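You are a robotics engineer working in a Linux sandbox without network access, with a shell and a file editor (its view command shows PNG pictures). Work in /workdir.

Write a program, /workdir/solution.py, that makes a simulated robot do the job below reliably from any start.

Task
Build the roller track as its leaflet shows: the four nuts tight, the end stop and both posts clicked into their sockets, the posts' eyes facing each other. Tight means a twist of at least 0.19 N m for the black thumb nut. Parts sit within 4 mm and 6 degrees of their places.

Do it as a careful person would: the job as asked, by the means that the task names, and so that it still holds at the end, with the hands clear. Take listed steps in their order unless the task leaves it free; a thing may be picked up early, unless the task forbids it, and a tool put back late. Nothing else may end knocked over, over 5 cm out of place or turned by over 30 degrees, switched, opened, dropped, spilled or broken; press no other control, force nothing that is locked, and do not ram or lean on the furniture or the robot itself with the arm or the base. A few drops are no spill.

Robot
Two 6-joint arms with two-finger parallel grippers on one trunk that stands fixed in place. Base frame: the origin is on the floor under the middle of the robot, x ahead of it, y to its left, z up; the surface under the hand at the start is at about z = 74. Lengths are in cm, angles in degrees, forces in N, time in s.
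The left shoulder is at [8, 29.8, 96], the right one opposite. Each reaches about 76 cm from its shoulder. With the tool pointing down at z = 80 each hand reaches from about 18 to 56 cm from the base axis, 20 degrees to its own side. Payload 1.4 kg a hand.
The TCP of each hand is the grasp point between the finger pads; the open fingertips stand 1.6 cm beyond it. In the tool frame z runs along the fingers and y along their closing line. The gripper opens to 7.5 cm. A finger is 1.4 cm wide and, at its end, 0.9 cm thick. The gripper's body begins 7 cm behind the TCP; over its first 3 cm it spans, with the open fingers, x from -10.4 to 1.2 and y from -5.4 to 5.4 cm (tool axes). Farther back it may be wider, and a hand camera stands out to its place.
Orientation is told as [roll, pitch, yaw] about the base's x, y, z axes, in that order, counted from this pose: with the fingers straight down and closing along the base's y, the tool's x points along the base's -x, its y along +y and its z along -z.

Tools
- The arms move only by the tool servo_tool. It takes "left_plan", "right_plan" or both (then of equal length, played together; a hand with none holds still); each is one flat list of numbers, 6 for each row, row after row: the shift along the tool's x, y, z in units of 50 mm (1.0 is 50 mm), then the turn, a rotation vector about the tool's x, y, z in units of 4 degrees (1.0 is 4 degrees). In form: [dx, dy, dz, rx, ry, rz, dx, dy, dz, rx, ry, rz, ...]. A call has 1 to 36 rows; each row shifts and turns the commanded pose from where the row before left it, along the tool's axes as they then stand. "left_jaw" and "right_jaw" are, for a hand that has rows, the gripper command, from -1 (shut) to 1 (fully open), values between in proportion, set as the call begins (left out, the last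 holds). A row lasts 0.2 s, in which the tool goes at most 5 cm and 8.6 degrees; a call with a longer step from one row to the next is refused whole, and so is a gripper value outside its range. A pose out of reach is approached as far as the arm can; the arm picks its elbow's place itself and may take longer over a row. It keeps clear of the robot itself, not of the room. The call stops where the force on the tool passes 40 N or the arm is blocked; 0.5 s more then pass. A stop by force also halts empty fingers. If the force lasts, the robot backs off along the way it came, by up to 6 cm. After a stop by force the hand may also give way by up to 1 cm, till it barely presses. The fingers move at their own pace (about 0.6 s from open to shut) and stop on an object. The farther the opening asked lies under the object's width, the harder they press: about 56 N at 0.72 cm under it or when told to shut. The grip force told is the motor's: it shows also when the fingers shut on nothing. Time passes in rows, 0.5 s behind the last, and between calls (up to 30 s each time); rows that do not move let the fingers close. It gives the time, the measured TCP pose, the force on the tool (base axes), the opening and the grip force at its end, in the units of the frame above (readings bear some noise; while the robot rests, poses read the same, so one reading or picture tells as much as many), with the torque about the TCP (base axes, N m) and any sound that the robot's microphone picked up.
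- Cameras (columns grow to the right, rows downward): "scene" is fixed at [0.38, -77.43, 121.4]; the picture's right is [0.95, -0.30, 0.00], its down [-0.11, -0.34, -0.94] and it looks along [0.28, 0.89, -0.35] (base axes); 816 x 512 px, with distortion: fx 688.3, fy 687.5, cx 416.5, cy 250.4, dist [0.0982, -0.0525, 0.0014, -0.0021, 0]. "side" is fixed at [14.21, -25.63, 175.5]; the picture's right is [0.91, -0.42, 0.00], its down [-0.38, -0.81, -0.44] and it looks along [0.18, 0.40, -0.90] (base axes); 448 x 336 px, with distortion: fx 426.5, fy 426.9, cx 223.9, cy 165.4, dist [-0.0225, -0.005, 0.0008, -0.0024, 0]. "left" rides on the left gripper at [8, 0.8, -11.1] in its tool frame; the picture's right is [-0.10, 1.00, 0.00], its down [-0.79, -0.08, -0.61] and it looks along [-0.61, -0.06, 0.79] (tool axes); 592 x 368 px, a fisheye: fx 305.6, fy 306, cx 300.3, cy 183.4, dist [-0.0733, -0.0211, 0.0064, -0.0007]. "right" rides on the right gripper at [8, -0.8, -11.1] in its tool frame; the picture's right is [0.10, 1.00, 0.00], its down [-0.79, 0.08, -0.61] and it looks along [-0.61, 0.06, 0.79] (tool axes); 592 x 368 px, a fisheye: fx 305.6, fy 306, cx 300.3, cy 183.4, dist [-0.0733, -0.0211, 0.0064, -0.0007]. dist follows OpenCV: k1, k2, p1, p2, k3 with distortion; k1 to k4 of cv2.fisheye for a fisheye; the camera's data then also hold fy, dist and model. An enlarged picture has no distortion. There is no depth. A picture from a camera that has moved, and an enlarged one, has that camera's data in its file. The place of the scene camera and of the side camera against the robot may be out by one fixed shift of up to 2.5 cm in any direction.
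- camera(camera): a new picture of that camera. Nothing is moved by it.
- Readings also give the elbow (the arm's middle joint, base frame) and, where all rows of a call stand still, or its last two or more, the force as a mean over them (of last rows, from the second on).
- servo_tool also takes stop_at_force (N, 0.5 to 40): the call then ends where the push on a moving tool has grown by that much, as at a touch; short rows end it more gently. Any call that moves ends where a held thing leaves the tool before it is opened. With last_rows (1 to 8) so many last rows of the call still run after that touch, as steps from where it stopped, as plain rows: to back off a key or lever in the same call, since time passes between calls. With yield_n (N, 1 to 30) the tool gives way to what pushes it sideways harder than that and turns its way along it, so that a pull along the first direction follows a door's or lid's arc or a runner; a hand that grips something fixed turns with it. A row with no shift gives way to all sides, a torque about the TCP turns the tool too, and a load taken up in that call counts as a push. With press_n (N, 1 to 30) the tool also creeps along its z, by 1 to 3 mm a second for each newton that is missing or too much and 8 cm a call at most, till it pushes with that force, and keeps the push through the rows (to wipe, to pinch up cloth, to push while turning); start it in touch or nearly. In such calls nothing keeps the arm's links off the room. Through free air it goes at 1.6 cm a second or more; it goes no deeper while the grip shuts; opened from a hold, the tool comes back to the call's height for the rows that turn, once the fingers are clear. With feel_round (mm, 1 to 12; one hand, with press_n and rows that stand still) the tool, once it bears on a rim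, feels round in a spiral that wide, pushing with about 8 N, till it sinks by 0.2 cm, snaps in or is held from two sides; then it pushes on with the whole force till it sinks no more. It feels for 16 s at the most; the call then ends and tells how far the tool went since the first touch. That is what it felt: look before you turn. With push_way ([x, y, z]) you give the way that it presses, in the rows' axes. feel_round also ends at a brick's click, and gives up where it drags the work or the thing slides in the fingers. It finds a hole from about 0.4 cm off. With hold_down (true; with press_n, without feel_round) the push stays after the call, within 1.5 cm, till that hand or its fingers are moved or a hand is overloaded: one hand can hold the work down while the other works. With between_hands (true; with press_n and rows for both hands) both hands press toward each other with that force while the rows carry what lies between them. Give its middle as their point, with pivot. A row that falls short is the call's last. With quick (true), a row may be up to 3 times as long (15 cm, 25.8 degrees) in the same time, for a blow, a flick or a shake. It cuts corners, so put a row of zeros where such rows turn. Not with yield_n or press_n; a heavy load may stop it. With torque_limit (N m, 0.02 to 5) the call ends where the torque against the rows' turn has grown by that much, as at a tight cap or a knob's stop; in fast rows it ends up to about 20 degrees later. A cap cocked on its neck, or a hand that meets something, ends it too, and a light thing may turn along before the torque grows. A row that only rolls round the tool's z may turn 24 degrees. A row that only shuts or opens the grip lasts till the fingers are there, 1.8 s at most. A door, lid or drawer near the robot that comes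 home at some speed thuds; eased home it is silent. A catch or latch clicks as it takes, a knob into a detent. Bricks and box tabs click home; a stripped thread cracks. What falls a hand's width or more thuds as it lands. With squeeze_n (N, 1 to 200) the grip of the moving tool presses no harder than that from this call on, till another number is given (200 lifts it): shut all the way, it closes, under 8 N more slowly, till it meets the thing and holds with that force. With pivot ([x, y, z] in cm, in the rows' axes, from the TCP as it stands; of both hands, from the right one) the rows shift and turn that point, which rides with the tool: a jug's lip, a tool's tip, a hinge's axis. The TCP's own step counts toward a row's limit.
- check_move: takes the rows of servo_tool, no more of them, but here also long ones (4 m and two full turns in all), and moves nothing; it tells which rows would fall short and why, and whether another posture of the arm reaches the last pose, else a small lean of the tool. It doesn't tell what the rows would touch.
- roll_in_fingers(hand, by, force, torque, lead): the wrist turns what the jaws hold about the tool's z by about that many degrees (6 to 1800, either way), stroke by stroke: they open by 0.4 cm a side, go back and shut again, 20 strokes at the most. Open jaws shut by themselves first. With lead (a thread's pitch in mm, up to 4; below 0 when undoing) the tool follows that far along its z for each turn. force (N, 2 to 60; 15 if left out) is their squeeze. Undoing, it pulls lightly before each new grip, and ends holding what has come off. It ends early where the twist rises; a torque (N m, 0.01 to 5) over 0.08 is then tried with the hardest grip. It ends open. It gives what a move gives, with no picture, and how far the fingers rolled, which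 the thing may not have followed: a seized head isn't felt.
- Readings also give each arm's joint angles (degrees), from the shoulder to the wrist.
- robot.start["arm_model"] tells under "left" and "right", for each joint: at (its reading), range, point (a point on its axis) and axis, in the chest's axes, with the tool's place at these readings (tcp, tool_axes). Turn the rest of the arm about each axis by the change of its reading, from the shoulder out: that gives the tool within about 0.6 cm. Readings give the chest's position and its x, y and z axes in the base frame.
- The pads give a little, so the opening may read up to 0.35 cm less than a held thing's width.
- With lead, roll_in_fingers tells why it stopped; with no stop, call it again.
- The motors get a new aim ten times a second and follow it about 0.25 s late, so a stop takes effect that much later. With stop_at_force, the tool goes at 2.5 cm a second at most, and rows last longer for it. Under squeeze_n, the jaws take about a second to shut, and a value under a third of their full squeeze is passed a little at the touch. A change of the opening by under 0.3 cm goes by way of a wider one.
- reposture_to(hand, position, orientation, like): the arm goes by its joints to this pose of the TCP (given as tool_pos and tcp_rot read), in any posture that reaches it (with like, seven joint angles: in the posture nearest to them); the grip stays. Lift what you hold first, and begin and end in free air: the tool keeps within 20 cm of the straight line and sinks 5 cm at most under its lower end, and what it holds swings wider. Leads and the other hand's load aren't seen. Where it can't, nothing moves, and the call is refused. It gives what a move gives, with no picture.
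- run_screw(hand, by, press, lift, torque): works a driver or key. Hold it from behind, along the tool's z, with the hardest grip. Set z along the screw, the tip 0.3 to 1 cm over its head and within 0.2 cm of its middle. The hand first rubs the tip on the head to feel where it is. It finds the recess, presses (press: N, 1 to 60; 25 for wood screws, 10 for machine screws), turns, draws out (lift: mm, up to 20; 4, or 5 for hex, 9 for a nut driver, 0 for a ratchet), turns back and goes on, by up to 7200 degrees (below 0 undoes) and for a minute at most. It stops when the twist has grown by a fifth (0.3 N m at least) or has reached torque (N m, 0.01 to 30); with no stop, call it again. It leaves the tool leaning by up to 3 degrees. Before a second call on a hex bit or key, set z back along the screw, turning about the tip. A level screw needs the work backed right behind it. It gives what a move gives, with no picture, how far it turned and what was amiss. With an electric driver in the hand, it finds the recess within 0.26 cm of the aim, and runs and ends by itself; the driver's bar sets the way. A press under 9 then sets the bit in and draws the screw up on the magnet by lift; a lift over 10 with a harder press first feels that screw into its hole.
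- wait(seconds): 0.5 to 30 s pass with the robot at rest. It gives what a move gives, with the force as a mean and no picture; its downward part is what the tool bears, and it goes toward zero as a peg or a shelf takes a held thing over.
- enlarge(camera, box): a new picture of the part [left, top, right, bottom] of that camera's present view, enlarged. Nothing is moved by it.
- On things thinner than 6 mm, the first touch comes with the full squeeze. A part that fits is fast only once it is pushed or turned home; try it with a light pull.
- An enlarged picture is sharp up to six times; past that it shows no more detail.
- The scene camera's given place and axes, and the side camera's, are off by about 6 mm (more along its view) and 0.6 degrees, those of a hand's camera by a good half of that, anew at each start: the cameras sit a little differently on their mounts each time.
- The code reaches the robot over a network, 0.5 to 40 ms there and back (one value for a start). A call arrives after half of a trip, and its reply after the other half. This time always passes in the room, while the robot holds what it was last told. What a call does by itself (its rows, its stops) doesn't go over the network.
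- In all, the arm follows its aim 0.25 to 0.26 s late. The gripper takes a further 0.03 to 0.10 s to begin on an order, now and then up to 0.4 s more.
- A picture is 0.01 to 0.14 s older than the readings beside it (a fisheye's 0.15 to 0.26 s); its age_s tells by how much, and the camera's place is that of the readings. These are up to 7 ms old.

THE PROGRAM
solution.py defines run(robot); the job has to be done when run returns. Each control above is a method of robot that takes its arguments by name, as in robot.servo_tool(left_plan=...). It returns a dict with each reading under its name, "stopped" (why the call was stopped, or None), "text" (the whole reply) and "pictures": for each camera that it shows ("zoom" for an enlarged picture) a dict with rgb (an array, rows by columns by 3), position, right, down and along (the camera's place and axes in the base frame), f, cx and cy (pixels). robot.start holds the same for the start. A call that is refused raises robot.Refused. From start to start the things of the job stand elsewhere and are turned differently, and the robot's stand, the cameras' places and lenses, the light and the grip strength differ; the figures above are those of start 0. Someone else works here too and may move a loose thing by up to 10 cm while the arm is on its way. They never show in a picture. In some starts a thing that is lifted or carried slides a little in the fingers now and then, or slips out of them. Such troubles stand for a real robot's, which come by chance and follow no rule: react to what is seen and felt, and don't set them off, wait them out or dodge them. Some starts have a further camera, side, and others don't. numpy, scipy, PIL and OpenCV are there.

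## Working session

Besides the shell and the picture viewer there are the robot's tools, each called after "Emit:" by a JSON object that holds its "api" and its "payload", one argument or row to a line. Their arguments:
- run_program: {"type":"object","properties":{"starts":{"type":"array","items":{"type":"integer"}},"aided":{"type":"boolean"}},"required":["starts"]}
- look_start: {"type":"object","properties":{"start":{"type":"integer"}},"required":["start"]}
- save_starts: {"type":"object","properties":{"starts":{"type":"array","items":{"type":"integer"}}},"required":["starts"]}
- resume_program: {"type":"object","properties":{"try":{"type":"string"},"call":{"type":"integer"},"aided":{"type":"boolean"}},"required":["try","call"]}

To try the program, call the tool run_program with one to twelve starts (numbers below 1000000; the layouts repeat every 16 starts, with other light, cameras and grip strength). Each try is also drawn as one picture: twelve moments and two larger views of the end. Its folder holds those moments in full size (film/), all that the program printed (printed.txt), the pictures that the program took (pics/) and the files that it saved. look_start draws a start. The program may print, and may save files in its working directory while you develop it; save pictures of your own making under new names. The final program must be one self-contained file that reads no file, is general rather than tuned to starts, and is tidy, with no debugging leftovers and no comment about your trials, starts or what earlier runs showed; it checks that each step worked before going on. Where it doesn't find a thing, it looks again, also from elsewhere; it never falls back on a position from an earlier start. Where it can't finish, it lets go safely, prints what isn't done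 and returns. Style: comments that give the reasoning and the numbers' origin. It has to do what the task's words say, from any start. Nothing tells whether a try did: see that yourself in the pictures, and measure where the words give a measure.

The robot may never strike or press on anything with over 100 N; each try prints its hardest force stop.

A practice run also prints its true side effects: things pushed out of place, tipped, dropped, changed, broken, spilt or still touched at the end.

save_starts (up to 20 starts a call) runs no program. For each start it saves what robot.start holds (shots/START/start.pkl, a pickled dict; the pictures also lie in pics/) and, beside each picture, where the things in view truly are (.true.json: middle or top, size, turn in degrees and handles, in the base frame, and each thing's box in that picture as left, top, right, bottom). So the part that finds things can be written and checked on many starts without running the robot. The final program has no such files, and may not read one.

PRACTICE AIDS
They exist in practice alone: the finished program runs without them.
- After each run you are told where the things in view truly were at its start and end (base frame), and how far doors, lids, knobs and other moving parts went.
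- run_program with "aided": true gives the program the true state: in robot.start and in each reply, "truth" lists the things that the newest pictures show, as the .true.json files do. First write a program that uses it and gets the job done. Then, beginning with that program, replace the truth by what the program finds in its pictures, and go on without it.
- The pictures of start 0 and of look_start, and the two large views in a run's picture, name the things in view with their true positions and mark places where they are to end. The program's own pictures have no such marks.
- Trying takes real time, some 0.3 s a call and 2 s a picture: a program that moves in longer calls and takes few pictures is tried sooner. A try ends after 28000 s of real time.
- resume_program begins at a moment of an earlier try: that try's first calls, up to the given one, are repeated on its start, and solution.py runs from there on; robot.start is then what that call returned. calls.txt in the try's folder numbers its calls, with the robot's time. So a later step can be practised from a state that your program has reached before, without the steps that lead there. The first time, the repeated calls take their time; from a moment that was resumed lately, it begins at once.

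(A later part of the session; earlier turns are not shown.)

```bash
cd /workdir; cat src/70_hands.py
```

```text
# ------------------------------------------------------------------------------------------------ taking and setting

def snapped(arm):
    """Whether a part was heard to snap into its socket, and not to pop out again."""
    return "snap" in arm.heard.split("pop")[-1]


BEARING = 12  # N: a force that reads more than this is not the joints' friction alone
THREAD = 0.55  # how far over the rail a nut rests before it is turned
TIGHT = 0.4  # N m: the task's 0.19, up to 0.1 of the wrist's own friction in the reading, and as much for its noise


class Hands(Planner):
    def locate(self, thing, view, rough):
        """Puts a resting thing, with all that it holds, where the view shows it; tells whether the view does."""
        group = [thing] + [t for t in self.things if t.holder is thing]
        spin = 0.01 if thing.kind == "nut" and tilt(thing.pose) < 45 else np.degrees(1 / thing.solid.radius)
        doubt = np.array([1, 1, 0.6, 0.7, 0.7, 0.6 * spin]) * (0.7 if rough else 0.25)
        if thing.holder:
            doubt[2:5] = 0.005, 0.03, 0.03
        if rough:
            fit = best_fit(group, [view], doubt, spread(0, 1, 0.8), self.things)
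            if fit.score < 0.5:
                fit = max(fit, best_fit(group, [view], 1.5 * doubt, spread(0, 1, 1.7), self.things), key=lambda f: f.score)
        else:
            fit = Fit(group, [view], doubt, (0.3, 0.15, 0.08), self.things)
        LOG("locate", thing.kind, fit.x, fit.score, fit.count)
        if fit.score < least_score(thing.kind):
            return not rough and fit.count < 30  # too little of it is in view to tell
        thing.put(fit.pose, thing.holder)
        along = rough and thing.kind == "rail" and lengthwise(thing, view, self.others(thing))
        if along:
            thing.local = thing.local @ shift(along)
            thing.put(best_fit(group, [view], doubt, [(x, 0, 0, 0, 0, 0) for x in (0, -0.6, 0.6)], self.things).pose, None)
        return True

    def find(self, arm, thing, rough):
        """Looks at a resting thing and at what holds it. Returns how far it is from where it was expected."""
        before, view = thing.bounds, arm.look(thing.bounds, 2.5 if rough or thing.holder else 1)
        for t, roughly in ((thing.holder, rough), (thing, rough and not thing.holder)):
            if t and not self.locate(t, view, roughly):
                raise Astray(t, "does not show where it was")
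        return norm(thing.bounds - before).max()

    def berths(self, kind):
        """The empty places that holders have for a kind of part, as (holder, pose in it)."""
        places = {("bed", kind): SEATS.get(kind, []), ("rack", "plate"): IN_RACK, ("tray", "roller"): IN_TRAY}
        return [(holder, M) for holder in self.things for M in places.get((holder.kind, kind), [])
                if not self.occupant(holder, kind, M)]

    def occupant(self, holder, kind, place):
        return next((t for t in self.things if t.holder is holder and t.kind == kind
                     and norm(t.local[:2, 3] - place[:2, 3]) < 1), None)

    def seek(self, thing):
        """Finds a thing anew, first within the 10 cm that someone may have moved it, and notes what holds it."""
        kind, before, things = thing.kind, thing.pose, self.things
        self.things = [t for t in things if thing not in (t, t.holder)]
        try:
            berths = [(holder, M @ shift(z=THREAD / 2 * (kind == "nut"))) for holder, M in self.berths(kind)]
            self.views = [self.close_view(thing.bounds * (1, 1, 0) + (0, 0, TABLE + 1), yaw, 12) for yaw in (0, 60)]
            found = self.gather(kind, 1, [before] + [holder.pose @ M for holder, M in berths], True)[0]
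            pose = self.lie_of(found) if kind == "nut" and found.middle[2] < TABLE + 3 else found.pose
        finally:
            self.things, self.views = things, []
        pose = pose @ Rz(180 * (LOOKS[kind][0] == 180 and pose[:3, 0] @ before[:3, 0] < 0))
        thing.put(pose, None)
        LOG("SOUGHT", kind, thing.middle, tilt(pose))
        # A stop or post is set anew even if it stands in its socket, since only the snap tells that it is fast.
        for holder, M in berths if kind not in STANDING else ():
            if norm(apply(holder.pose @ M, thing.solid.middle) - thing.middle) < 0.6:
                thing.local, thing.holder = M, holder
                if holder is self.bed and kind != "nut" and not self.seated(thing, self.close_view(thing.bounds, 0, 5)):
                    thing.put(pose, None)

    def see_grip(self, plan, views):
        """Measures how the held thing sits in the fingers, which centre it and square it but for its pitch.

        The hand's own camera tells its distance and pitch poorly, so without a second view what was known before
        counts for much, unless it has clearly slid.
        """
        thing, tool = plan.thing, views[0].tool
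        thing.local = plan.grip
        along = 0.3 if thing.kind == "rail" else 0.02  # a rail's ends are too far off to be seen well at the pick
        doubt = (along, 0.04, 0.02, 0.2, 0.15, 0.25) if len(views) == 1 else (0.2, 0.04, 0.2, 0.3, 1, 0.3)
        fit = Fit([thing], views, doubt, (0.25, 0.15, 0.08), self.things, tool)
        starts = [(x, 0, z, 0, pitch, 0) for x, z in ((0, 0), (0, 0.45), (0.4, 0.2), (-0.4, 0.2)) for pitch in (0, -2.5, 2.5)]
        slid = best_fit([thing], views, (0.4, 0.04, 0.3, 0.3, 3, 0.3), starts, self.things, tool, 0.3)
        LOG("grip", fit.x, fit.each, "or", slid.x, slid.each)
        if slid.score > (1.05 if len(views) > 1 else 1.1 if thing.kind == "nut" else 1.25) * fit.score:
            fit = slid
        if fit is slid or len(views) > 1:
            plan.grip = step(fit.x * (1, 0, 1, 0, 1, 0)) @ plan.grip
        thing.put(fit.pose, plan.arm)

    def watch(self, arm, points):
        """The parked hand's view of the other's work, set right by the bed that it shows: a list of one or none."""
        watcher = self.arms[arm is self.arms[0]]
        view = watcher.look(apply(inv(watcher.fix), np.vstack([points, self.bed.bounds])), 1)
        view.fix, view.beside = watcher.fix, gripper(arm.pose, arm.width, SOLID_FINGERS) + [(CAMERA, arm.pose)]
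        group, frame = [self.bed] + [thing for thing in self.things if thing.holder is self.bed], view.pose
        frame[:3, 3] = self.bed.middle
        doubt = 1.5, 1.5, 0.4, 0.8, 0.8, 0.8
        fit = Fit(group, [view], doubt, (0.5, 0.2, 0.08), self.things, frame)
        for reach in (0.8, 1.8):
            if fit.score < 0.55:
                fit = max(fit, best_fit(group, [view], doubt, spread(0, 1, reach), self.things, frame), key=lambda f: f.score)
        LOG("watch", fit.x, fit.score, fit.count)
        if fit.score < 0.45 or fit.count < 100:
            watcher.fix = np.eye(4)
            return []
        view.fix = watcher.fix = step(twist(inv(fit.move) @ view.fix))  # step keeps rounding errors from piling up
        return [view]

    def reach(self, plan, pose, width):
        """Hovers over a pose in the part's frame. Tells whether the part lies near enough to where the plan has it."""
        self.go(plan.arm, hover(plan.thing.pose @ pose), width=width)
        return self.find(plan.arm, plan.thing, True) < 1.5

    def pick(self, plan):
        arm, thing, grasp = plan.arm, plan.thing, plan.grasp
        M, top = thing.pose @ grasp.pick, apply(thing.pose, thing.solid.corners)[:, 2].max()
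        near = grasp.pick @ shift(z=(top + 0.6 - apply(M, (0, 0, TIP))[2]) / M[2, 2])  # the fingertips just over the part
        self.missed.append(M)  # until it has worked
        for _ in range(3):
            arm.slide(thing.pose @ near, 1.5)
            moved = self.find(arm, thing, False)
            if moved > 1.5:
                raise Astray(thing, "has moved")
            if moved < 0.4:
                break
        arm.settle(thing.pose @ near, (0, 0, TIP), 0.15, 0.8)
        M = thing.pose @ grasp.pick
        arm.slide(M, 1.5)
        if abs(arm.force[2]) > BEARING:
            arm.play([arm.q])
        else:
            arm.settle(M, (0, 0, TIP / 2), 0.12, 0.8, tries=2)
        LOG("down", twist(inv(M) @ arm.pose), arm.force)
        if norm(apply(arm.pose, (0, 0, TIP / 2)) - apply(M, (0, 0, TIP / 2))) > 0.6:
            raise Trouble("the hand does not get down to the " + thing.kind)
        # As a rolled hand shuts, its lower fingertip leaves the table; so it follows down, to keep the upper one low.
        sink = 0.02 * abs(grasp.roll) * (thing.kind in FLAT)
        arm.play([arm.inverse(shift(z=-sink) @ arm.forward(arm.goal))], 5, 0, squeeze_n=200)
        LOG("shut", arm.width, arm.reply[arm.side + "_grip_force"], twist(inv(M) @ arm.pose))
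        if abs(arm.width - grasp.width + 0.1) > 0.35:
            raise Astray(thing, "is not rightly between the fingers, which shut to %.1f cm" % arm.width)
        self.missed.pop()
        plan.origin, plan.grip = M @ inv(grasp.hold), step(twist(inv(arm.pose) @ M) * (1, 0, 1, 0, 1, 0)) @ inv(grasp.hold)
        arm.held, arm.span, thing.holder, thing.local = thing, grasp.width, arm, plan.grip
        up = plan.origin[:3, 2] if thing.kind == "plate" else np.array([0, 0, 1])
        arm.slide(shift(*2.5 * up) @ M, 1.3)
        self.see_grip(plan, [arm.look(thing.bounds, 0.8)])

    def release(self, arm, holder):
        arm.held.put(arm.held.pose, holder)
        arm.held = None
        arm.jaws(arm.span + 0.7)
        arm.back_off()

    def set_down(self, plan):
        """Stands the held part on its spot. The soft arm is aimed 0.3 cm too low, so that the part surely bears."""
        arm, thing = plan.arm, plan.thing
        self.go(arm, shift(z=2.5) @ plan.goal @ inv(thing.local))
        self.see_grip(plan, [arm.look(thing.bounds, 0.8)])
        M = plan.goal @ inv(thing.local)
        arm.slide(shift(z=1) @ M, 1.5)
        arm.settle(M, thing.local[:3, 3], 0.3, 1, 1.0, 2)
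        arm.nudge(M, thing.local[:3, 3], 9, -0.3)
        LOG("set", twist(inv(plan.goal) @ thing.pose), arm.force)
        self.release(arm, None)
        if isinstance(plan.grasp, Tipper):  # it may have come to rest otherwise than meant
            self.lost.append(thing)
        else:
            self.find(arm, thing, True)

    def rake(self, plan, pull):
        """Puts the shut fingers behind a rail and draws it nearer."""
        arm, M = plan.arm, plan.thing.pose @ plan.hook
        arm.slide(M @ shift(z=-2.5), 1.5)
        arm.settle(M @ shift(z=-2.5), (0, 0, TIP), 0.2, 1, tries=2)
        arm.slide(M, 1.5)
        LOG("hook", twist(inv(M) @ arm.pose), arm.force)
        self.lost.append(plan.thing)
        arm.slide(shift(*pull) @ M, 0.6)
        LOG("raked", twist(inv(shift(*pull) @ M) @ arm.pose), arm.force)
        arm.slide(shift(*pull * 0.9 + (0, 0, 4)) @ M, 1.5)
        plan.thing.local = plan.goal

    def misfit(self, thing, seat):
        """The steps of a part's ends from their places in the seat, in the bed's frame."""
        P = thing.solid.bounds[::2] * ((0, 1, 0) if thing.kind == "roller" else (1, 1, 0))
        return apply(inv(self.bed.pose) @ thing.pose, P) - apply(seat, P)

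    def sight_seat(self, plan, rough=False):
        """One picture of the held part and the bed, which tells the one's place against the other."""
        thing, goal = plan.thing, self.bed.pose @ plan.seat
        view = plan.arm.look(np.vstack([thing.bounds, apply(goal, thing.solid.bounds),
                                        apply(goal, box(pair(4), pair(4), [0]))]), 1.5)
        if not (self.locate(self.bed, view, rough) or not rough and self.locate(self.bed, view, True)):
            raise Astray(self.bed, "does not show where it was")
        self.see_grip(plan, [view] + self.watch(plan.arm, thing.bounds))

    def over_seat(self, plan, x=0.0, y=0.0, z=0.0):
        """The tool's pose that has the held part so far from its seat, along the bed's axes."""
        return self.bed.pose @ shift(x, y, z) @ plan.seat @ inv(plan.thing.local)

    def align(self, plan, aside):
        """Brings the held part to 0.4 cm over where it would meet its seat, and so far aside."""
        thing, part = plan.thing, PARTS[plan.thing.kind]
        sharp = np.array([0.5, 0.5, np.degrees(0.04 / norm(thing.solid.bounds[0, :2]))])
        for _ in range(4):
            off = self.misfit(thing, plan.seat) - (*aside, part.entry + 0.4)
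            LOG("  off", off[[0, 3]].ravel(), plan.arm.force)
            if norm(off[:, :2]).max() < 0.6 * part.play and abs(off[:, 2]).max() < 0.3 or abs(plan.arm.force[2]) > BEARING:
                break
            square = norm((off - off.mean(0))[:, :2]).max() < 0.4 * part.play and np.ptp(off[:, 2]) < 0.2
            plan.arm.nudge(self.over_seat(plan, *aside, part.entry), thing.local[:3, 3], 9 if square else sharp, 0.4)

    def insert(self, plan):
        """Tries the part in its seat with light pecks, each aimed by a new picture, and lowers it once it goes in."""
        arm, thing, part = plan.arm, plan.thing, PARTS[plan.thing.kind]
        self.go(arm, self.over_seat(plan, z=part.clear))
        arm.heard = ""
        self.sight_seat(plan, True)
        if thing.kind in STANDING:  # these come down clear of the nuts and rails, and in from outside
            out = unit(plan.seat[:2, 3]) * (2.4 if thing.kind == "stop" else 0.8)
            arm.slide(self.over_seat(plan, *out, part.clear), 1.5)
            arm.slide(self.over_seat(plan, *out, part.entry + 0.9), 1.5)
            self.sight_seat(plan)
            self.align(plan, out)
        arm.slide(self.over_seat(plan, z=part.entry + 0.6), 1.5)
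        away = heading(inv(self.bed.pose) @ arm.pose)
        if thing.kind == "nut":  # it sinks only 0.45 cm, too little for pictures; so its collar first feels the stud's tip
            self.sight_seat(plan)
            self.peck(plan, apply(Rz(away), (0, 0.45, 0))[:2])
            arm.slide(self.over_seat(plan, z=part.entry + 0.6))
        # Later pecks go round the first one, beginning along the camera's direction, in which it is least sure.
        for reach, angle in [(0, 0)] * 3 + [(1, a) for a in (0, 180, 60, 240, 120, 300)] + [(0, 0)]:
            aside = apply(Rz(away + angle), (reach * part.play, 0, 0))[:2]
            self.align(plan, aside)
            self.sight_seat(plan)
            self.peck(plan, aside)
            self.sight_seat(plan)
            LOG("peck", reach, angle, self.misfit(thing, plan.seat)[[0, 3]].ravel(), arm.force, arm.heard)
            if self.lower(plan):
                return
            arm.slide(self.over_seat(plan, *aside, part.entry + 0.6))
        raise Trouble("the %s does not go in" % thing.kind)

    def peck(self, plan, aside):
        """Lowers the held part, so far aside of its seat, to 0.5 cm under where it would meet it."""
        self.align(plan, aside)
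        plan.arm.nudge(self.over_seat(plan, *aside, PARTS[plan.thing.kind].entry), plan.thing.local[:3, 3], 9, -0.5)
        plan.rim = max(plan.rim, plan.arm.pose[2, 3])
        LOG("landed", self.misfit(plan.thing, plan.seat)[[0, 3]].ravel(), plan.arm.force, plan.rim - plan.arm.pose[2, 3])

    def depth(self, plan):
        """How far the corners of the held part have gone in. For a nut the pictures may tell up to 0.15 cm too much."""
        depth = PARTS[plan.thing.kind].entry - self.misfit(plan.thing, plan.seat)[:, 2]
        return np.full(4, max(depth.mean() - 0.15, plan.rim - plan.arm.pose[2, 3])) if plan.thing.kind == "nut" else depth

    def lower(self, plan):
        """Takes a part that has found its way in down to its seat; tells whether it got there."""
        arm, thing, depth = plan.arm, plan.thing, self.depth(plan)
        aside = norm(self.misfit(thing, plan.seat).mean(0)[:2])
        if thing.kind in STANDING:
            return depth.mean() > 0.12 and aside < 0.2 + max(depth.mean() - 0.25, 0) / 2 and self.click(plan)
        if depth.mean() > 0.08 and depth.min() < 0.25:  # the peck may only have fallen short
            arm.slide(shift(z=-0.3) @ arm.forward(arm.goal))
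            depth = self.depth(plan) - 0.05  # the arm gives about so much
            LOG("deeper", depth[[0, 3]], arm.force)
        if thing.kind == "nut" or depth.min() < 0.25:  # a nut drops onto its thread by itself
            return depth.min() > 0.25 and aside < 0.55
        arm.slide(self.over_seat(plan, z=-0.1), 0.8, stop_at_force=15)
        self.sight_seat(plan)
        LOG("lowered", self.misfit(thing, plan.seat)[[0, 3]].ravel(), arm.force, arm.reply["stopped"])
        return self.misfit(thing, plan.seat)[:, 2].max() < 0.4

    def click(self, plan):
        """Presses a part straight into its socket, harder step by step and with a wiggle, till it snaps."""
        arm, thing = plan.arm, plan.thing
        foot, force, height = thing.local[:3, 3], 4, self.misfit(thing, plan.seat)[:, 2].mean()
        while force <= 20 and not snapped(arm):
            wiggle = [(1, 0), (0, 1), (-1, 0), (0, -1), (0, 0)] if force > 4 else [(0, 0)]
            arm.bear(self.over_seat(plan, z=max(height - 0.1, 0)), foot, [(x, y, -force) for x, y in wiggle])
            before, height = height, self.misfit(thing, plan.seat)[:, 2].mean()
            LOG("press", force, self.misfit(thing, plan.seat)[[0, 3]].ravel(), arm.force, arm.heard)
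            force += 4 * (before - height < 0.15)
            if height > 0.45 and norm(self.misfit(thing, plan.seat).mean(0)[:2]) > 0.35:  # it is sliding off the rim
                break
        arm.bear(self.over_seat(plan, z=height), foot, [(0, 0, 0)])
        self.sight_seat(plan)
        LOG("pressed", self.misfit(thing, plan.seat)[[0, 3]].ravel(), arm.force, arm.heard)
        return snapped(arm)

    def seated(self, thing, view):
        """Whether a view shows the part within the task's 0.4 cm of where it should be on the bed."""
        if not (self.locate(self.bed, view, False) or self.locate(self.bed, view, True)):
            return False
        fit = Fit([thing], [view], (0.2, 0.2, 0.2, 1, 1, 1), (0.3, 0.15, 0.08), self.things)
        off = norm(apply(fit.move, thing.bounds[::2]) - thing.bounds[::2]).max()  # at the corners of its underside
        LOG("placed", thing.kind, fit.x, fit.score, fit.count, off)
        return fit.score > (0.55 if thing.kind in ("plate", "rail") else 0.4) and off < 0.4  # long edges match by chance

    def confirm(self, arm, thing):
        if not (self.seated(thing, arm.look(thing.bounds, 4)) or
                any(self.seated(thing, self.close_view(thing.bounds, yaw, 5)) for yaw in (0, 70))):
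            raise Astray(thing, "is not in its seat")

    def tighten(self, nut, arm, poses):
        """Runs a nut down in strokes of the wrist, then twists it in small steps till the torque reads TIGHT."""
        LOG("stroke", arm.side, len(poses), tilt(poses[0]))
        self.go(arm, self.bed.pose @ poses[0] @ shift(z=-2.5), width=3.8)
        self.locate(self.bed, arm.look(nut.bounds, 4), True)
        arm.slide(shift(z=0.15) @ self.bed.pose @ poses[0])
        # Each stroke sinks a little more than the thread's 0.1 cm a turn, to keep the nut on it.
        path = [arm.inverse(shift(z=z) @ self.bed.pose @ M) for z, M in zip(np.linspace(0.15, 0, len(poses)), poses)]
        small_steps = [a + (b - a) * t for a, b in zip(path[:7], path[1:]) for t in (1 / 3, 2 / 3, 1)]
        snug = tight = False
        for k in range(6 + 400 // len(path)):  # the thread takes six turns; this allows nine
            arm.jaws(0, 5, squeeze_n=50 if snug else 22)  # at 22 N the fingers ride over the nut's corners near TIGHT
            if arm.width < 1.9:
                raise Astray(nut, "is not on its stud")
            before = arm.torque[2], arm.width, apply(inv(self.bed.pose @ nut.local), arm.pose[:3, 3])
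            if snug:
                for q in small_steps:  # the pads give so much that a step adds under 0.1 N m
                    earlier = arm.torque[2]
                    arm.play([q], 1)
                    LOG("  twist", q[5] - path[0][5], arm.q[5] - path[0][5], arm.torque, arm.heard)
                    tight = (earlier + arm.torque[2]) / 2 >= TIGHT
                    if tight:
                        break
                snug = arm.torque[2] > TIGHT / 2
                HOOK("tight", self, arm, path, tight)
            else:
                snug = not arm.play(path[1:], 1, torque_limit=0.22)
            LOG("turn", k, *before, "->", arm.torque[2], apply(inv(self.bed.pose @ nut.local), arm.pose[:3, 3]), arm.force, arm.reply["stopped"], arm.heard)
            arm.jaws(3.8)
            arm.restart()
            if tight:
                nut.local = shift(*nut.local[:2, 3], RAIL_TOP)
                return arm.back_off(3)
            done = np.argmin([abs(q[5] - arm.q[5]) for q in path])
            arm.play(path[done::-1], 2)
            arm.rebase()
            if abs(arm.q - path[0]).max() > 0.5:
                arm.play(path[:1], 2)
        raise Trouble("the nut does not get tight")
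```

```bash
cd /workdir; cat src/80_job.py src/40_arm.py
```

```text
# ---------------------------------------------------------------------------------------------------------------- job

MOVES, FAILURES = 16, 5  # for one seat; drags, relays and parts in the way can take half of these moves


class Job(Hands):
    def carry_out(self, plan):
        """Carries out a plan, unless the part turns out to lie elsewhere."""
        arm, thing = plan.arm, plan.thing
        if not plan.grasp:
            pull = apply(plan.goal, plan.hook[:3, 3]) - apply(thing.pose, plan.hook[:3, 3])
            if self.reach(plan, plan.hook, 0):
                self.rake(plan, pull)
        elif arm.held or self.reach(plan, plan.grasp.pick, plan.grasp.opening):
            if not arm.held:
                self.pick(plan)
            if plan.seat is None:
                return self.set_down(plan)
            self.insert(plan)
            self.release(arm, self.bed)
            thing.local = shift(z=THREAD * (thing.kind == "nut")) @ plan.seat
            if thing.kind in STANDING and not snapped(arm):
                raise Astray(thing, "has popped out of its socket")

    def fill(self, kind, seat):
        """Gets a part of a kind into a seat, and makes sure of it. After whatever goes wrong it takes stock and goes on."""
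        plan, arm, relays, failures, self.stuck = None, self.arms[0], 0, 0, []
        for _ in range(MOVES):
            try:
                # A plate or roller stays in the hand for another try, as it would not stay put on the table.
                if arm.held and arm.held.kind in LOOSE:
                    self.put_away(plan)
                while self.lost:
                    self.seek(self.lost[0])
                    self.lost.pop(0)
                if not self.occupant(self.bed, kind, seat):
                    if not arm.held:
                        parts = [t for t in self.things if t.kind == kind and t.holder is not self.bed]
                        plan = self.next_move(sorted(parts, key=lambda t: norm(t.middle - self.arms[0].base)), seat, relays)
                        arm = plan.arm
                        relays += plan.seat is None and plan.hook is None and plan.thing.kind == kind
                        LOG("RAKE", arm.side, plan.cost, plan.thing.middle, plan.hook[:3, 3], tilt(plan.hook), plan.goal[:2, 3], heading(inv(plan.thing.pose) @ plan.goal)) if not plan.grasp else LOG("PLAN", plan.thing.kind, arm.side, plan.cost, plan.thing.middle, plan.grasp.hold[:3, 3], "tilt %.0f" % tilt(plan.grasp.hold), "lean %.0f %.0f" % (tilt(plan.thing.pose @ plan.grasp.pick), tilt(plan.goal @ plan.grasp.hold)), plan.grasp.roll, plan.grasp.swivel, plan.goal[:2, 3] if plan.seat is None else "")
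                    self.carry_out(plan)
                thing = self.occupant(self.bed, kind, seat)
                if thing:
                    if kind == "nut":
                        arm, poses = self.stroke(thing, arm)
                        self.tighten(thing, arm, poses)
                    return self.confirm(arm, thing)
            except Trouble as trouble:
                print("Trouble:", trouble)
                LOG("TROUBLE", trouble, arm.heard)
                self.free(arm, trouble)
                CHECK(self, "trouble")
                failures += 1
                if failures == FAILURES or isinstance(trouble, Missing):
                    break
        if arm.held:
            self.put_away(plan)
        raise Trouble("a %s could not be put in" % kind)

    def free(self, arm, trouble):
        """Notes what has gone astray, and takes an empty hand away from the work."""
        if isinstance(trouble, Astray) and trouble.thing not in self.lost:
            self.lost.append(trouble.thing)
        if arm.held in self.lost:
            arm.held.put(arm.held.pose, None)
            arm.held = None
        if not arm.held and arm.pose[2, 3] < TABLE + 12:
            arm.jaws(arm.width + 0.8)
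            arm.back_off()

    def put_away(self, plan):
        """Stands the held part on a free spot, or else where it came from."""
        arm, thing = plan.arm, plan.thing
        spots = self.spots(thing, SEATS[thing.kind][0]) if thing.kind in LOOSE else []
        M = self.best_goal(arm, thing, inv(thing.local), arm.span, spots, 25)[1]
        plan.goal = plan.origin if M is None else M @ thing.local
        self.set_down(plan)

    def inspect(self):
        """Looks at the finished track once more. Returns the parts that no view shows in their seats."""
        doubtful = [thing for thing in self.things if thing.holder is self.bed and thing.kind != "plate"]  # rails hide those
        for yaw in (0, 70, -70):
            if doubtful:
                view = self.close_view(np.vstack([thing.bounds for thing in doubtful]), yaw, 3)
                doubtful = [thing for thing in doubtful if not self.seated(thing, view)]
        return doubtful

    def clear(self):
        """Takes both hands away. What could not be put away is first lowered where it is, till it touches."""
        for arm in sorted(self.arms, key=lambda arm: not arm.held):
            if arm.held:
                arm.slide(shift(z=TABLE - arm.held.bounds[:, 2].min()) @ arm.pose, 0.5, stop_at_force=BEARING)
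                self.release(arm, None)
            self.park(arm)


def run(robot):
    job, steps = Job(robot), [(kind, seat) for kind in PARTS for seat in SEATS[kind]]
    try:
        job.survey()
        COMPARE(job); CHECK(job, "survey")
        while steps:
            job.fill(*steps[0])
            CHECK(job, "%s%d" % (steps[0][0], 16 - len(steps)))
            steps.pop(0)
        for thing in job.inspect():
            print("The last look does not show a %s in its seat." % thing.kind)
    except (Trouble, robot.Refused) as trouble:
        print("Stopped:", trouble)
    print("Not done: " + ", ".join(kind for kind, _ in steps) if steps else "All parts are put in.")
    try:
        job.clear()
    except (Trouble, robot.Refused) as trouble:
        print("The hands are not drawn back:", trouble)
# --------------------------------------------------------------------------------------------------------------- arms
# Link lengths and ranges are those of robot.start["arm_model"], with all joints counted from the upright upper arm
# and the hanging hand: swing, shoulder, elbow, wrist pitch, wrist roll, hand turn. The elbow is kept 9 degrees short of
# its stop, because a nearly straight arm falls centimetres short of where it is read to be.

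LOWEST, HIGHEST = np.array([-148, -88, -57, -178, -88, -118]), np.array([148, 118, 85, -2, 88, 118])
UPPER_ARM, FOREARM, WRIST = 26.4, (24.5, 0, 6), 7.4
DOWN = Ry(180)
HAND = shift(-4.4, 0, -16.63) @ DOWN
# How far a joint's aim must lead before friction lets it go: some three quarters of what slow to-and-fro moves show,
# since too much lead makes corrections overshoot.
SLACK = np.array([0.03, 0.15, 0.06, 0.35, 0.35, 0.42])
STIFFNESS = np.array([250, 250, 200, 15, 9, 8])  # N m for each radian that a joint trails its aim
LASH = np.array([0.13, 0.04, 0.02, 0.04, 0.07, 0.05])  # how far pictures show each link to trail its motor's reading


def hand_pose(x, y, z, yaw=0.0, pitch=0.0):
    """Fingers down, the camera behind them as seen along yaw; a negative pitch leans the fingertips forward."""
    return shift(x, y, z) @ Rz(yaw) @ Ry(pitch) @ DOWN


def picture_pose(picture):
    u, _, v = np.linalg.svd(np.c_[picture["right"], picture["down"], picture["along"]])
    M = shift(*picture["position"])
    M[:3, :3] = u @ v
    return M


def chain(q):
    """The tool's pose from the foot of the arm."""
    return (Rz(q[0]) @ shift(2) @ Ry(q[1]) @ shift(z=UPPER_ARM) @ Ry(q[2]) @ shift(*FOREARM)
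            @ Ry(q[3]) @ shift(z=-WRIST) @ Rx(q[4]) @ Rz(q[5]) @ HAND)


def joints(M):
    """The inverse of chain, elbow up. Beyond reach the elbow comes out past its stop."""
    E = M @ inv(HAND)
    p = E[:3, 3]
    swing = np.degrees(np.arctan2(p[1], p[0]))
    R = Rz(-swing) @ E
    pitch = np.arctan2(R[0, 2], R[2, 2])
    roll, spin = np.arcsin(np.clip(-R[1, 2], -1, 1)), np.arctan2(R[1, 0], R[1, 1])
    out, up = np.hypot(p[0], p[1]) - 2 + WRIST * np.sin(pitch), p[2] + WRIST * np.cos(pitch)
    a, b = UPPER_ARM, norm(FOREARM)
    cosine = (out ** 2 + up ** 2 - a * a - b * b) / (2 * a * b)
    bend = np.arccos(max(cosine, -1)) if cosine < 1 else 1 - cosine
    shoulder = np.arctan2(out, up) - np.arctan2(b * np.sin(bend), a + b * np.cos(bend))
    elbow = bend - np.arctan2(FOREARM[0], FOREARM[2])
    return np.r_[swing, np.degrees([shoulder, elbow, pitch - shoulder - elbow, roll, spin])]


class Arm:
    """One arm in true coordinates: offsets turn the motors' readings into the joints' real angles.

    told is the tool's pose as it is read, counted from the told place of the arm's foot; base is the foot's true place.
    """

    def __init__(self, robot, side):
        self.robot, self.side = robot, side
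        self.told_base = np.array(robot.start["chest position"]) + (6, 30 if side == "left" else -30, 0)
        self.base, self.offsets, self.errors = self.told_base, np.zeros(6), np.zeros(9)
        picture = robot.start["pictures"].get(side) or robot.camera(camera=side)["pictures"][side]
        self.lens = {key: picture[key] for key in ("f", "fy", "cx", "cy", "dist")}
        self.frame = picture["rgb"].shape[1::-1]
        self.read, self.lash, self.white, self.heard = None, np.zeros(6), None, ""
        self.note(robot.start)
        self.restart()
        self.first = self.q
        self.told_mount = inv(shift(*self.told_base) @ self.told) @ picture_pose(picture)
        self.mount = self.told_mount
        self.held, self.span, self.fix = None, 0.0, np.eye(4)

    def correct(self, errors):
        """Takes six joint offsets and a small shift. In its first posture the tool's place is read about right."""
        self.goal = self.goal + errors[:6] - self.offsets
        self.errors, self.offsets = errors, errors[:6]
        self.base = self.told_base + (chain(self.first) - chain(self.first + self.offsets))[:3, 3] + errors[6:]

    def forward(self, q):
        return shift(*self.base) @ chain(q)

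    def inverse(self, M):
        return joints(shift(*-self.base) @ M)

    def margin(self, M):
        """Degrees to the nearest joint stop, of the readings or of an elbow that reaches M from the told foot."""
        read = self.inverse(M) - self.offsets
        least = np.minimum(read - LOWEST, HIGHEST - read).min()
        return least if least < 0 or read[2] > 0 else min(least, joints(shift(*-self.told_base) @ M)[2] - LOWEST[2])

    def note(self, reply):
        self.told = shift(*(reply[self.side + "_tool_pos"] - self.told_base))
        self.told[:3, :3] = Rotation.from_euler("xyz", reply[self.side + "_tcp_rot"], degrees=True).as_matrix()
        self.told = self.told @ DOWN
        before, self.read = self.read, joints(self.told)
        if before is not None:
            self.lash = np.clip(self.lash + before - self.read, -LASH, LASH)
        self.width, self.force = reply[self.side + "_width"], np.array(reply[self.side + "_ft_force"])
        self.torque = np.array(reply[self.side + "_torque"])
        self.reply, self.heard = reply, self.heard + str(reply.get("heard", ""))

    @property
    def q(self):
        return self.read + self.lash + self.offsets

    @property
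    def pose(self):
        return self.forward(self.q)

    def restart(self):
        """After a stop the robot takes up its aim from where the arm stands."""
        self.aim, self.goal, self.slack = self.told, self.q, -self.lash
        self.bias = self.miss = np.zeros(6)

    def rebase(self):
        """Takes the aim anew from the readings after a move through free air, when each joint trails by its slack.

        Rows are steps from the robot's aim, so a degree of error in it grows to half a cm within 30 cm.
        """
        self.goal = self.q
        self.bias = self.miss = np.zeros(6)
        self.aim = chain(self.goal - self.offsets + self.slack)

    def play(self, path, rest=3, width=None, **options):
        """Runs through joint angles, one row each, and tells whether it got to the end."""
        rows = []
        for q in path:
            self.slack = np.clip(self.slack + 6 * (q - self.goal), -SLACK - LASH, SLACK + LASH)
            self.goal = q
            aim = chain(q - self.offsets + self.slack + self.bias)
            x = twist(inv(self.aim) @ aim)
            parts = int(max(norm(x[:3]) / 4.8, norm(x[3:]) / 8.3)) + 1  # a row takes 5 cm and 8.6 degrees at most
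            for M in [self.aim @ step(x * (i + 1) / parts) for i in range(parts)]:
                rows.append(twist(inv(self.aim) @ M) / (5, 5, 5, 4, 4, 4))
                self.aim = M
        rows += [np.zeros(6)] * rest
        if width is not None and not self.held:
            options[self.side + "_jaw"] = float(np.clip(width / 3.75 - 1, -1, 1))
        for i in range(0, len(rows), 36):
            self.note(self.robot.servo_tool(**{self.side + "_plan": np.ravel(rows[i:i + 36]).tolist()}, **options))
            if self.reply["stopped"] or "as far as the arm can" in self.reply["text"]:
                self.restart()
            if self.held and ("left the tool" in self.reply["text"] or self.width < self.span - 0.45):
                raise Astray(self.held, "slipped out of the fingers")
            if self.reply["stopped"] or "as far as the arm can" in self.reply["text"]:
                return False
        return True

    def line(self, A, B, pace=1.0):
        """Joint angles along a straight line, in steps of pace cm or three times as many degrees."""
        x = twist(inv(A) @ B)
        n = int(max(norm(x[:3]), norm(x[3:]) / 3) / pace) + 1
        return [self.inverse(A @ step(x * (i + 1) / n)) for i in range(n)]

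    def slide(self, M, pace=1.0, **options):
        if self.margin(M) < -12:
            raise Trouble("a move is out of reach")
        return self.play(self.line(self.forward(self.goal), M, pace), **options)

    def jaws(self, width, rest=4, **options):
        self.play([], rest, width, **options)

    def bodies(self, M, width):
        return gripper(M, width, SOLID_FINGERS) + [(CAMERA, M)]

    def raised(self, q, floor):
        """The posture near q in which hand and load are above floor(points); at long reach it draws in and leans."""
        for _ in range(12):
            M = self.forward(q)
            P = [apply(W, solid.corners) for solid, W in self.bodies(M, 6)]
            P = np.vstack(P + ([apply(M @ self.held.local, self.held.solid.bounds)] if self.held else []))
            lack = np.max(floor(P) - P[:, 2])
            if lack < 0.05:
                break
            M = shift(z=min(lack, 3)) @ M
            inward = shift(*apply(Rz(q[0]), (-0.3, 0, 0)))
            for _ in range(20):
                if self.inverse(M)[2] > min(q[2], LOWEST[2] + 10):
                    break
                M = inward @ M
            q = self.inverse(M)
            q[3] = min(q[3], HIGHEST[3] + self.offsets[3] - 3)
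        return q

    def travel(self, M, floor, rest=4, **options):
        """Goes up, across above floor, and down to M."""
        start, end = self.goal, self.inverse(M)
        if self.margin(M) < -12:
            raise Trouble("a place is out of reach")
        a, b = self.raised(start, floor), self.raised(end, floor)
        way = [start] + self.line(self.forward(start), self.forward(a), 2)
        way += [self.raised(a + (b - a) * t, floor) for t in np.linspace(0, 1, 13)[1:]]
        way = np.array(way + self.line(self.forward(b), M, 2))
        moves = np.array([twist(inv(self.forward(p)) @ self.forward(q)) for p, q in zip(way, way[1:])])
        rows = np.r_[0, np.cumsum(np.maximum(norm(moves[:, :3]) / 3.5, norm(moves[:, 3:]) / 7.5) + 1e-6)]
        n = int(rows[-1]) + 3  # easing in and out takes a row at each end
        speed = np.minimum(np.minimum(np.arange(n) + 1, n - np.arange(n)), 3)
        at = np.cumsum(speed) / speed.sum() * rows[-1]
        self.bias = np.zeros(6)
        if not self.play(np.array([np.interp(at, rows, joint) for joint in way.T]).T, rest, **options):
            raise Trouble("the arm was stopped on its way: %s" % (self.reply["stopped"] or "out of reach"))
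        LOG("   miss", self.goal - self.q)
        self.rebase()

    def back_off(self, distance=4.0):
        """Draws the hand back along its fingers."""
        self.slide(self.pose @ shift(z=-distance), 1.5)
        self.rebase()

    def jacobian(self, q, point):
        """How far a point of the tool frame goes for each degree of each joint, one row for a joint."""
        return np.array([apply(self.forward(q + 0.1 * e), point) - apply(self.forward(q), point) for e in np.eye(6)]) / 0.1

    def bear(self, M, point, forces):
        """Stays at M while a point of the tool frame bears on something with these forces, one row each.

        Aiming lower would not do: the wrist is so soft that it would tilt, and push sideways by up to half as much.
        """
        q = self.inverse(M)
        lead = np.degrees(np.degrees(np.array(forces) @ self.jacobian(q, point).T / 100) / STIFFNESS)
        return self.play(q + lead)

    def nudge(self, M, point, sharp, above=0.0, **options):
        """One step from where the arm is read to be, to bring a point of the tool frame above its place under M.

        Friction makes small moves of the wrist uncertain. So wrist joints that are within sharp degrees are aimed at
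        the middle of the band in which it holds them, and the stiff first three joints make up for them.
        """
        now, q, place = self.q, self.inverse(M), apply(M, point) + (0, 0, above)
        q[3:] = np.where(abs(q - now)[3:] < sharp, now[3:], q[3:])
        for _ in range(2):
            J = self.jacobian(q, point)[:3]
            q[:3] += np.linalg.solve(J @ J.T + 1e-4 * np.eye(3), J @ (place - apply(self.forward(q), point)))
        miss = self.goal - now
        crept = (self.slack == 0) & (abs(miss) > 0.12)  # so its aim has wandered to the edge of the band
        gain = np.where(miss * self.miss < 0, 0.5, 1)  # a joint that has overshot would swing to and fro
        self.bias = np.clip(self.bias + gain * (miss + crept * np.sign(miss) * SLACK), -1.5, 1.5)
        self.goal, self.slack, self.miss = now, np.zeros(6), miss
        return self.play([q], **options)

    def settle(self, M, point, within, sharp, above=0.0, tries=4):
        for _ in range(tries):
            off = apply(self.pose, point) - apply(M, point) - (0, 0, above)
            if norm(off) < within and abs(self.inverse(M) - self.q)[3:].max() < 1.5 * sharp:
                break
            self.nudge(M, point, sharp, above)

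    def zoom(self, u, v, half):
        """An undistorted picture of the square about the direction (u, v, 1) of the hand camera."""
        lens = self.lens
        ends = np.array([[[u - half, v], [u + half, v]]], float)
        K = np.array([[lens["f"], 0, lens["cx"]], [0, lens["fy"], lens["cy"]], [0, 0, 1]], float)
        x, y = cv2.fisheye.distortPoints(ends, K, np.array(lens["dist"][:4], float))[0].T
        middle = np.clip(y.mean(), 6, self.frame[1] - 6)  # a flat box is filled out to a square, even past the frame
        frame = [max(x[0], 0), middle - 5, min(x[1], self.frame[0]), middle + 5]
        return View(self, self.robot.enlarge(camera=self.side, box=[int(round(b)) for b in frame])["pictures"]["zoom"])

    def look(self, points, spare=1.0):
        """A picture of these points, and of spare cm round them."""
        P = apply(inv(self.pose @ self.mount), points)
        depth = np.maximum(P[:, 2:], 4)
        low, high = ((P[:, :2] - spare) / depth).min(0), ((P[:, :2] + spare) / depth).max(0)
        low, high = np.clip(low, (-1, -1.4), (0.6, 0)), np.clip(high, (-0.6, -1), (1, 0.35))  # the palm hides v > 0.35
        middle = np.maximum((low + high) / 2, (-1, -0.64))
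        return self.zoom(*middle, np.clip(np.r_[middle - low, high - middle].max(), 0.14, 0.85))
```

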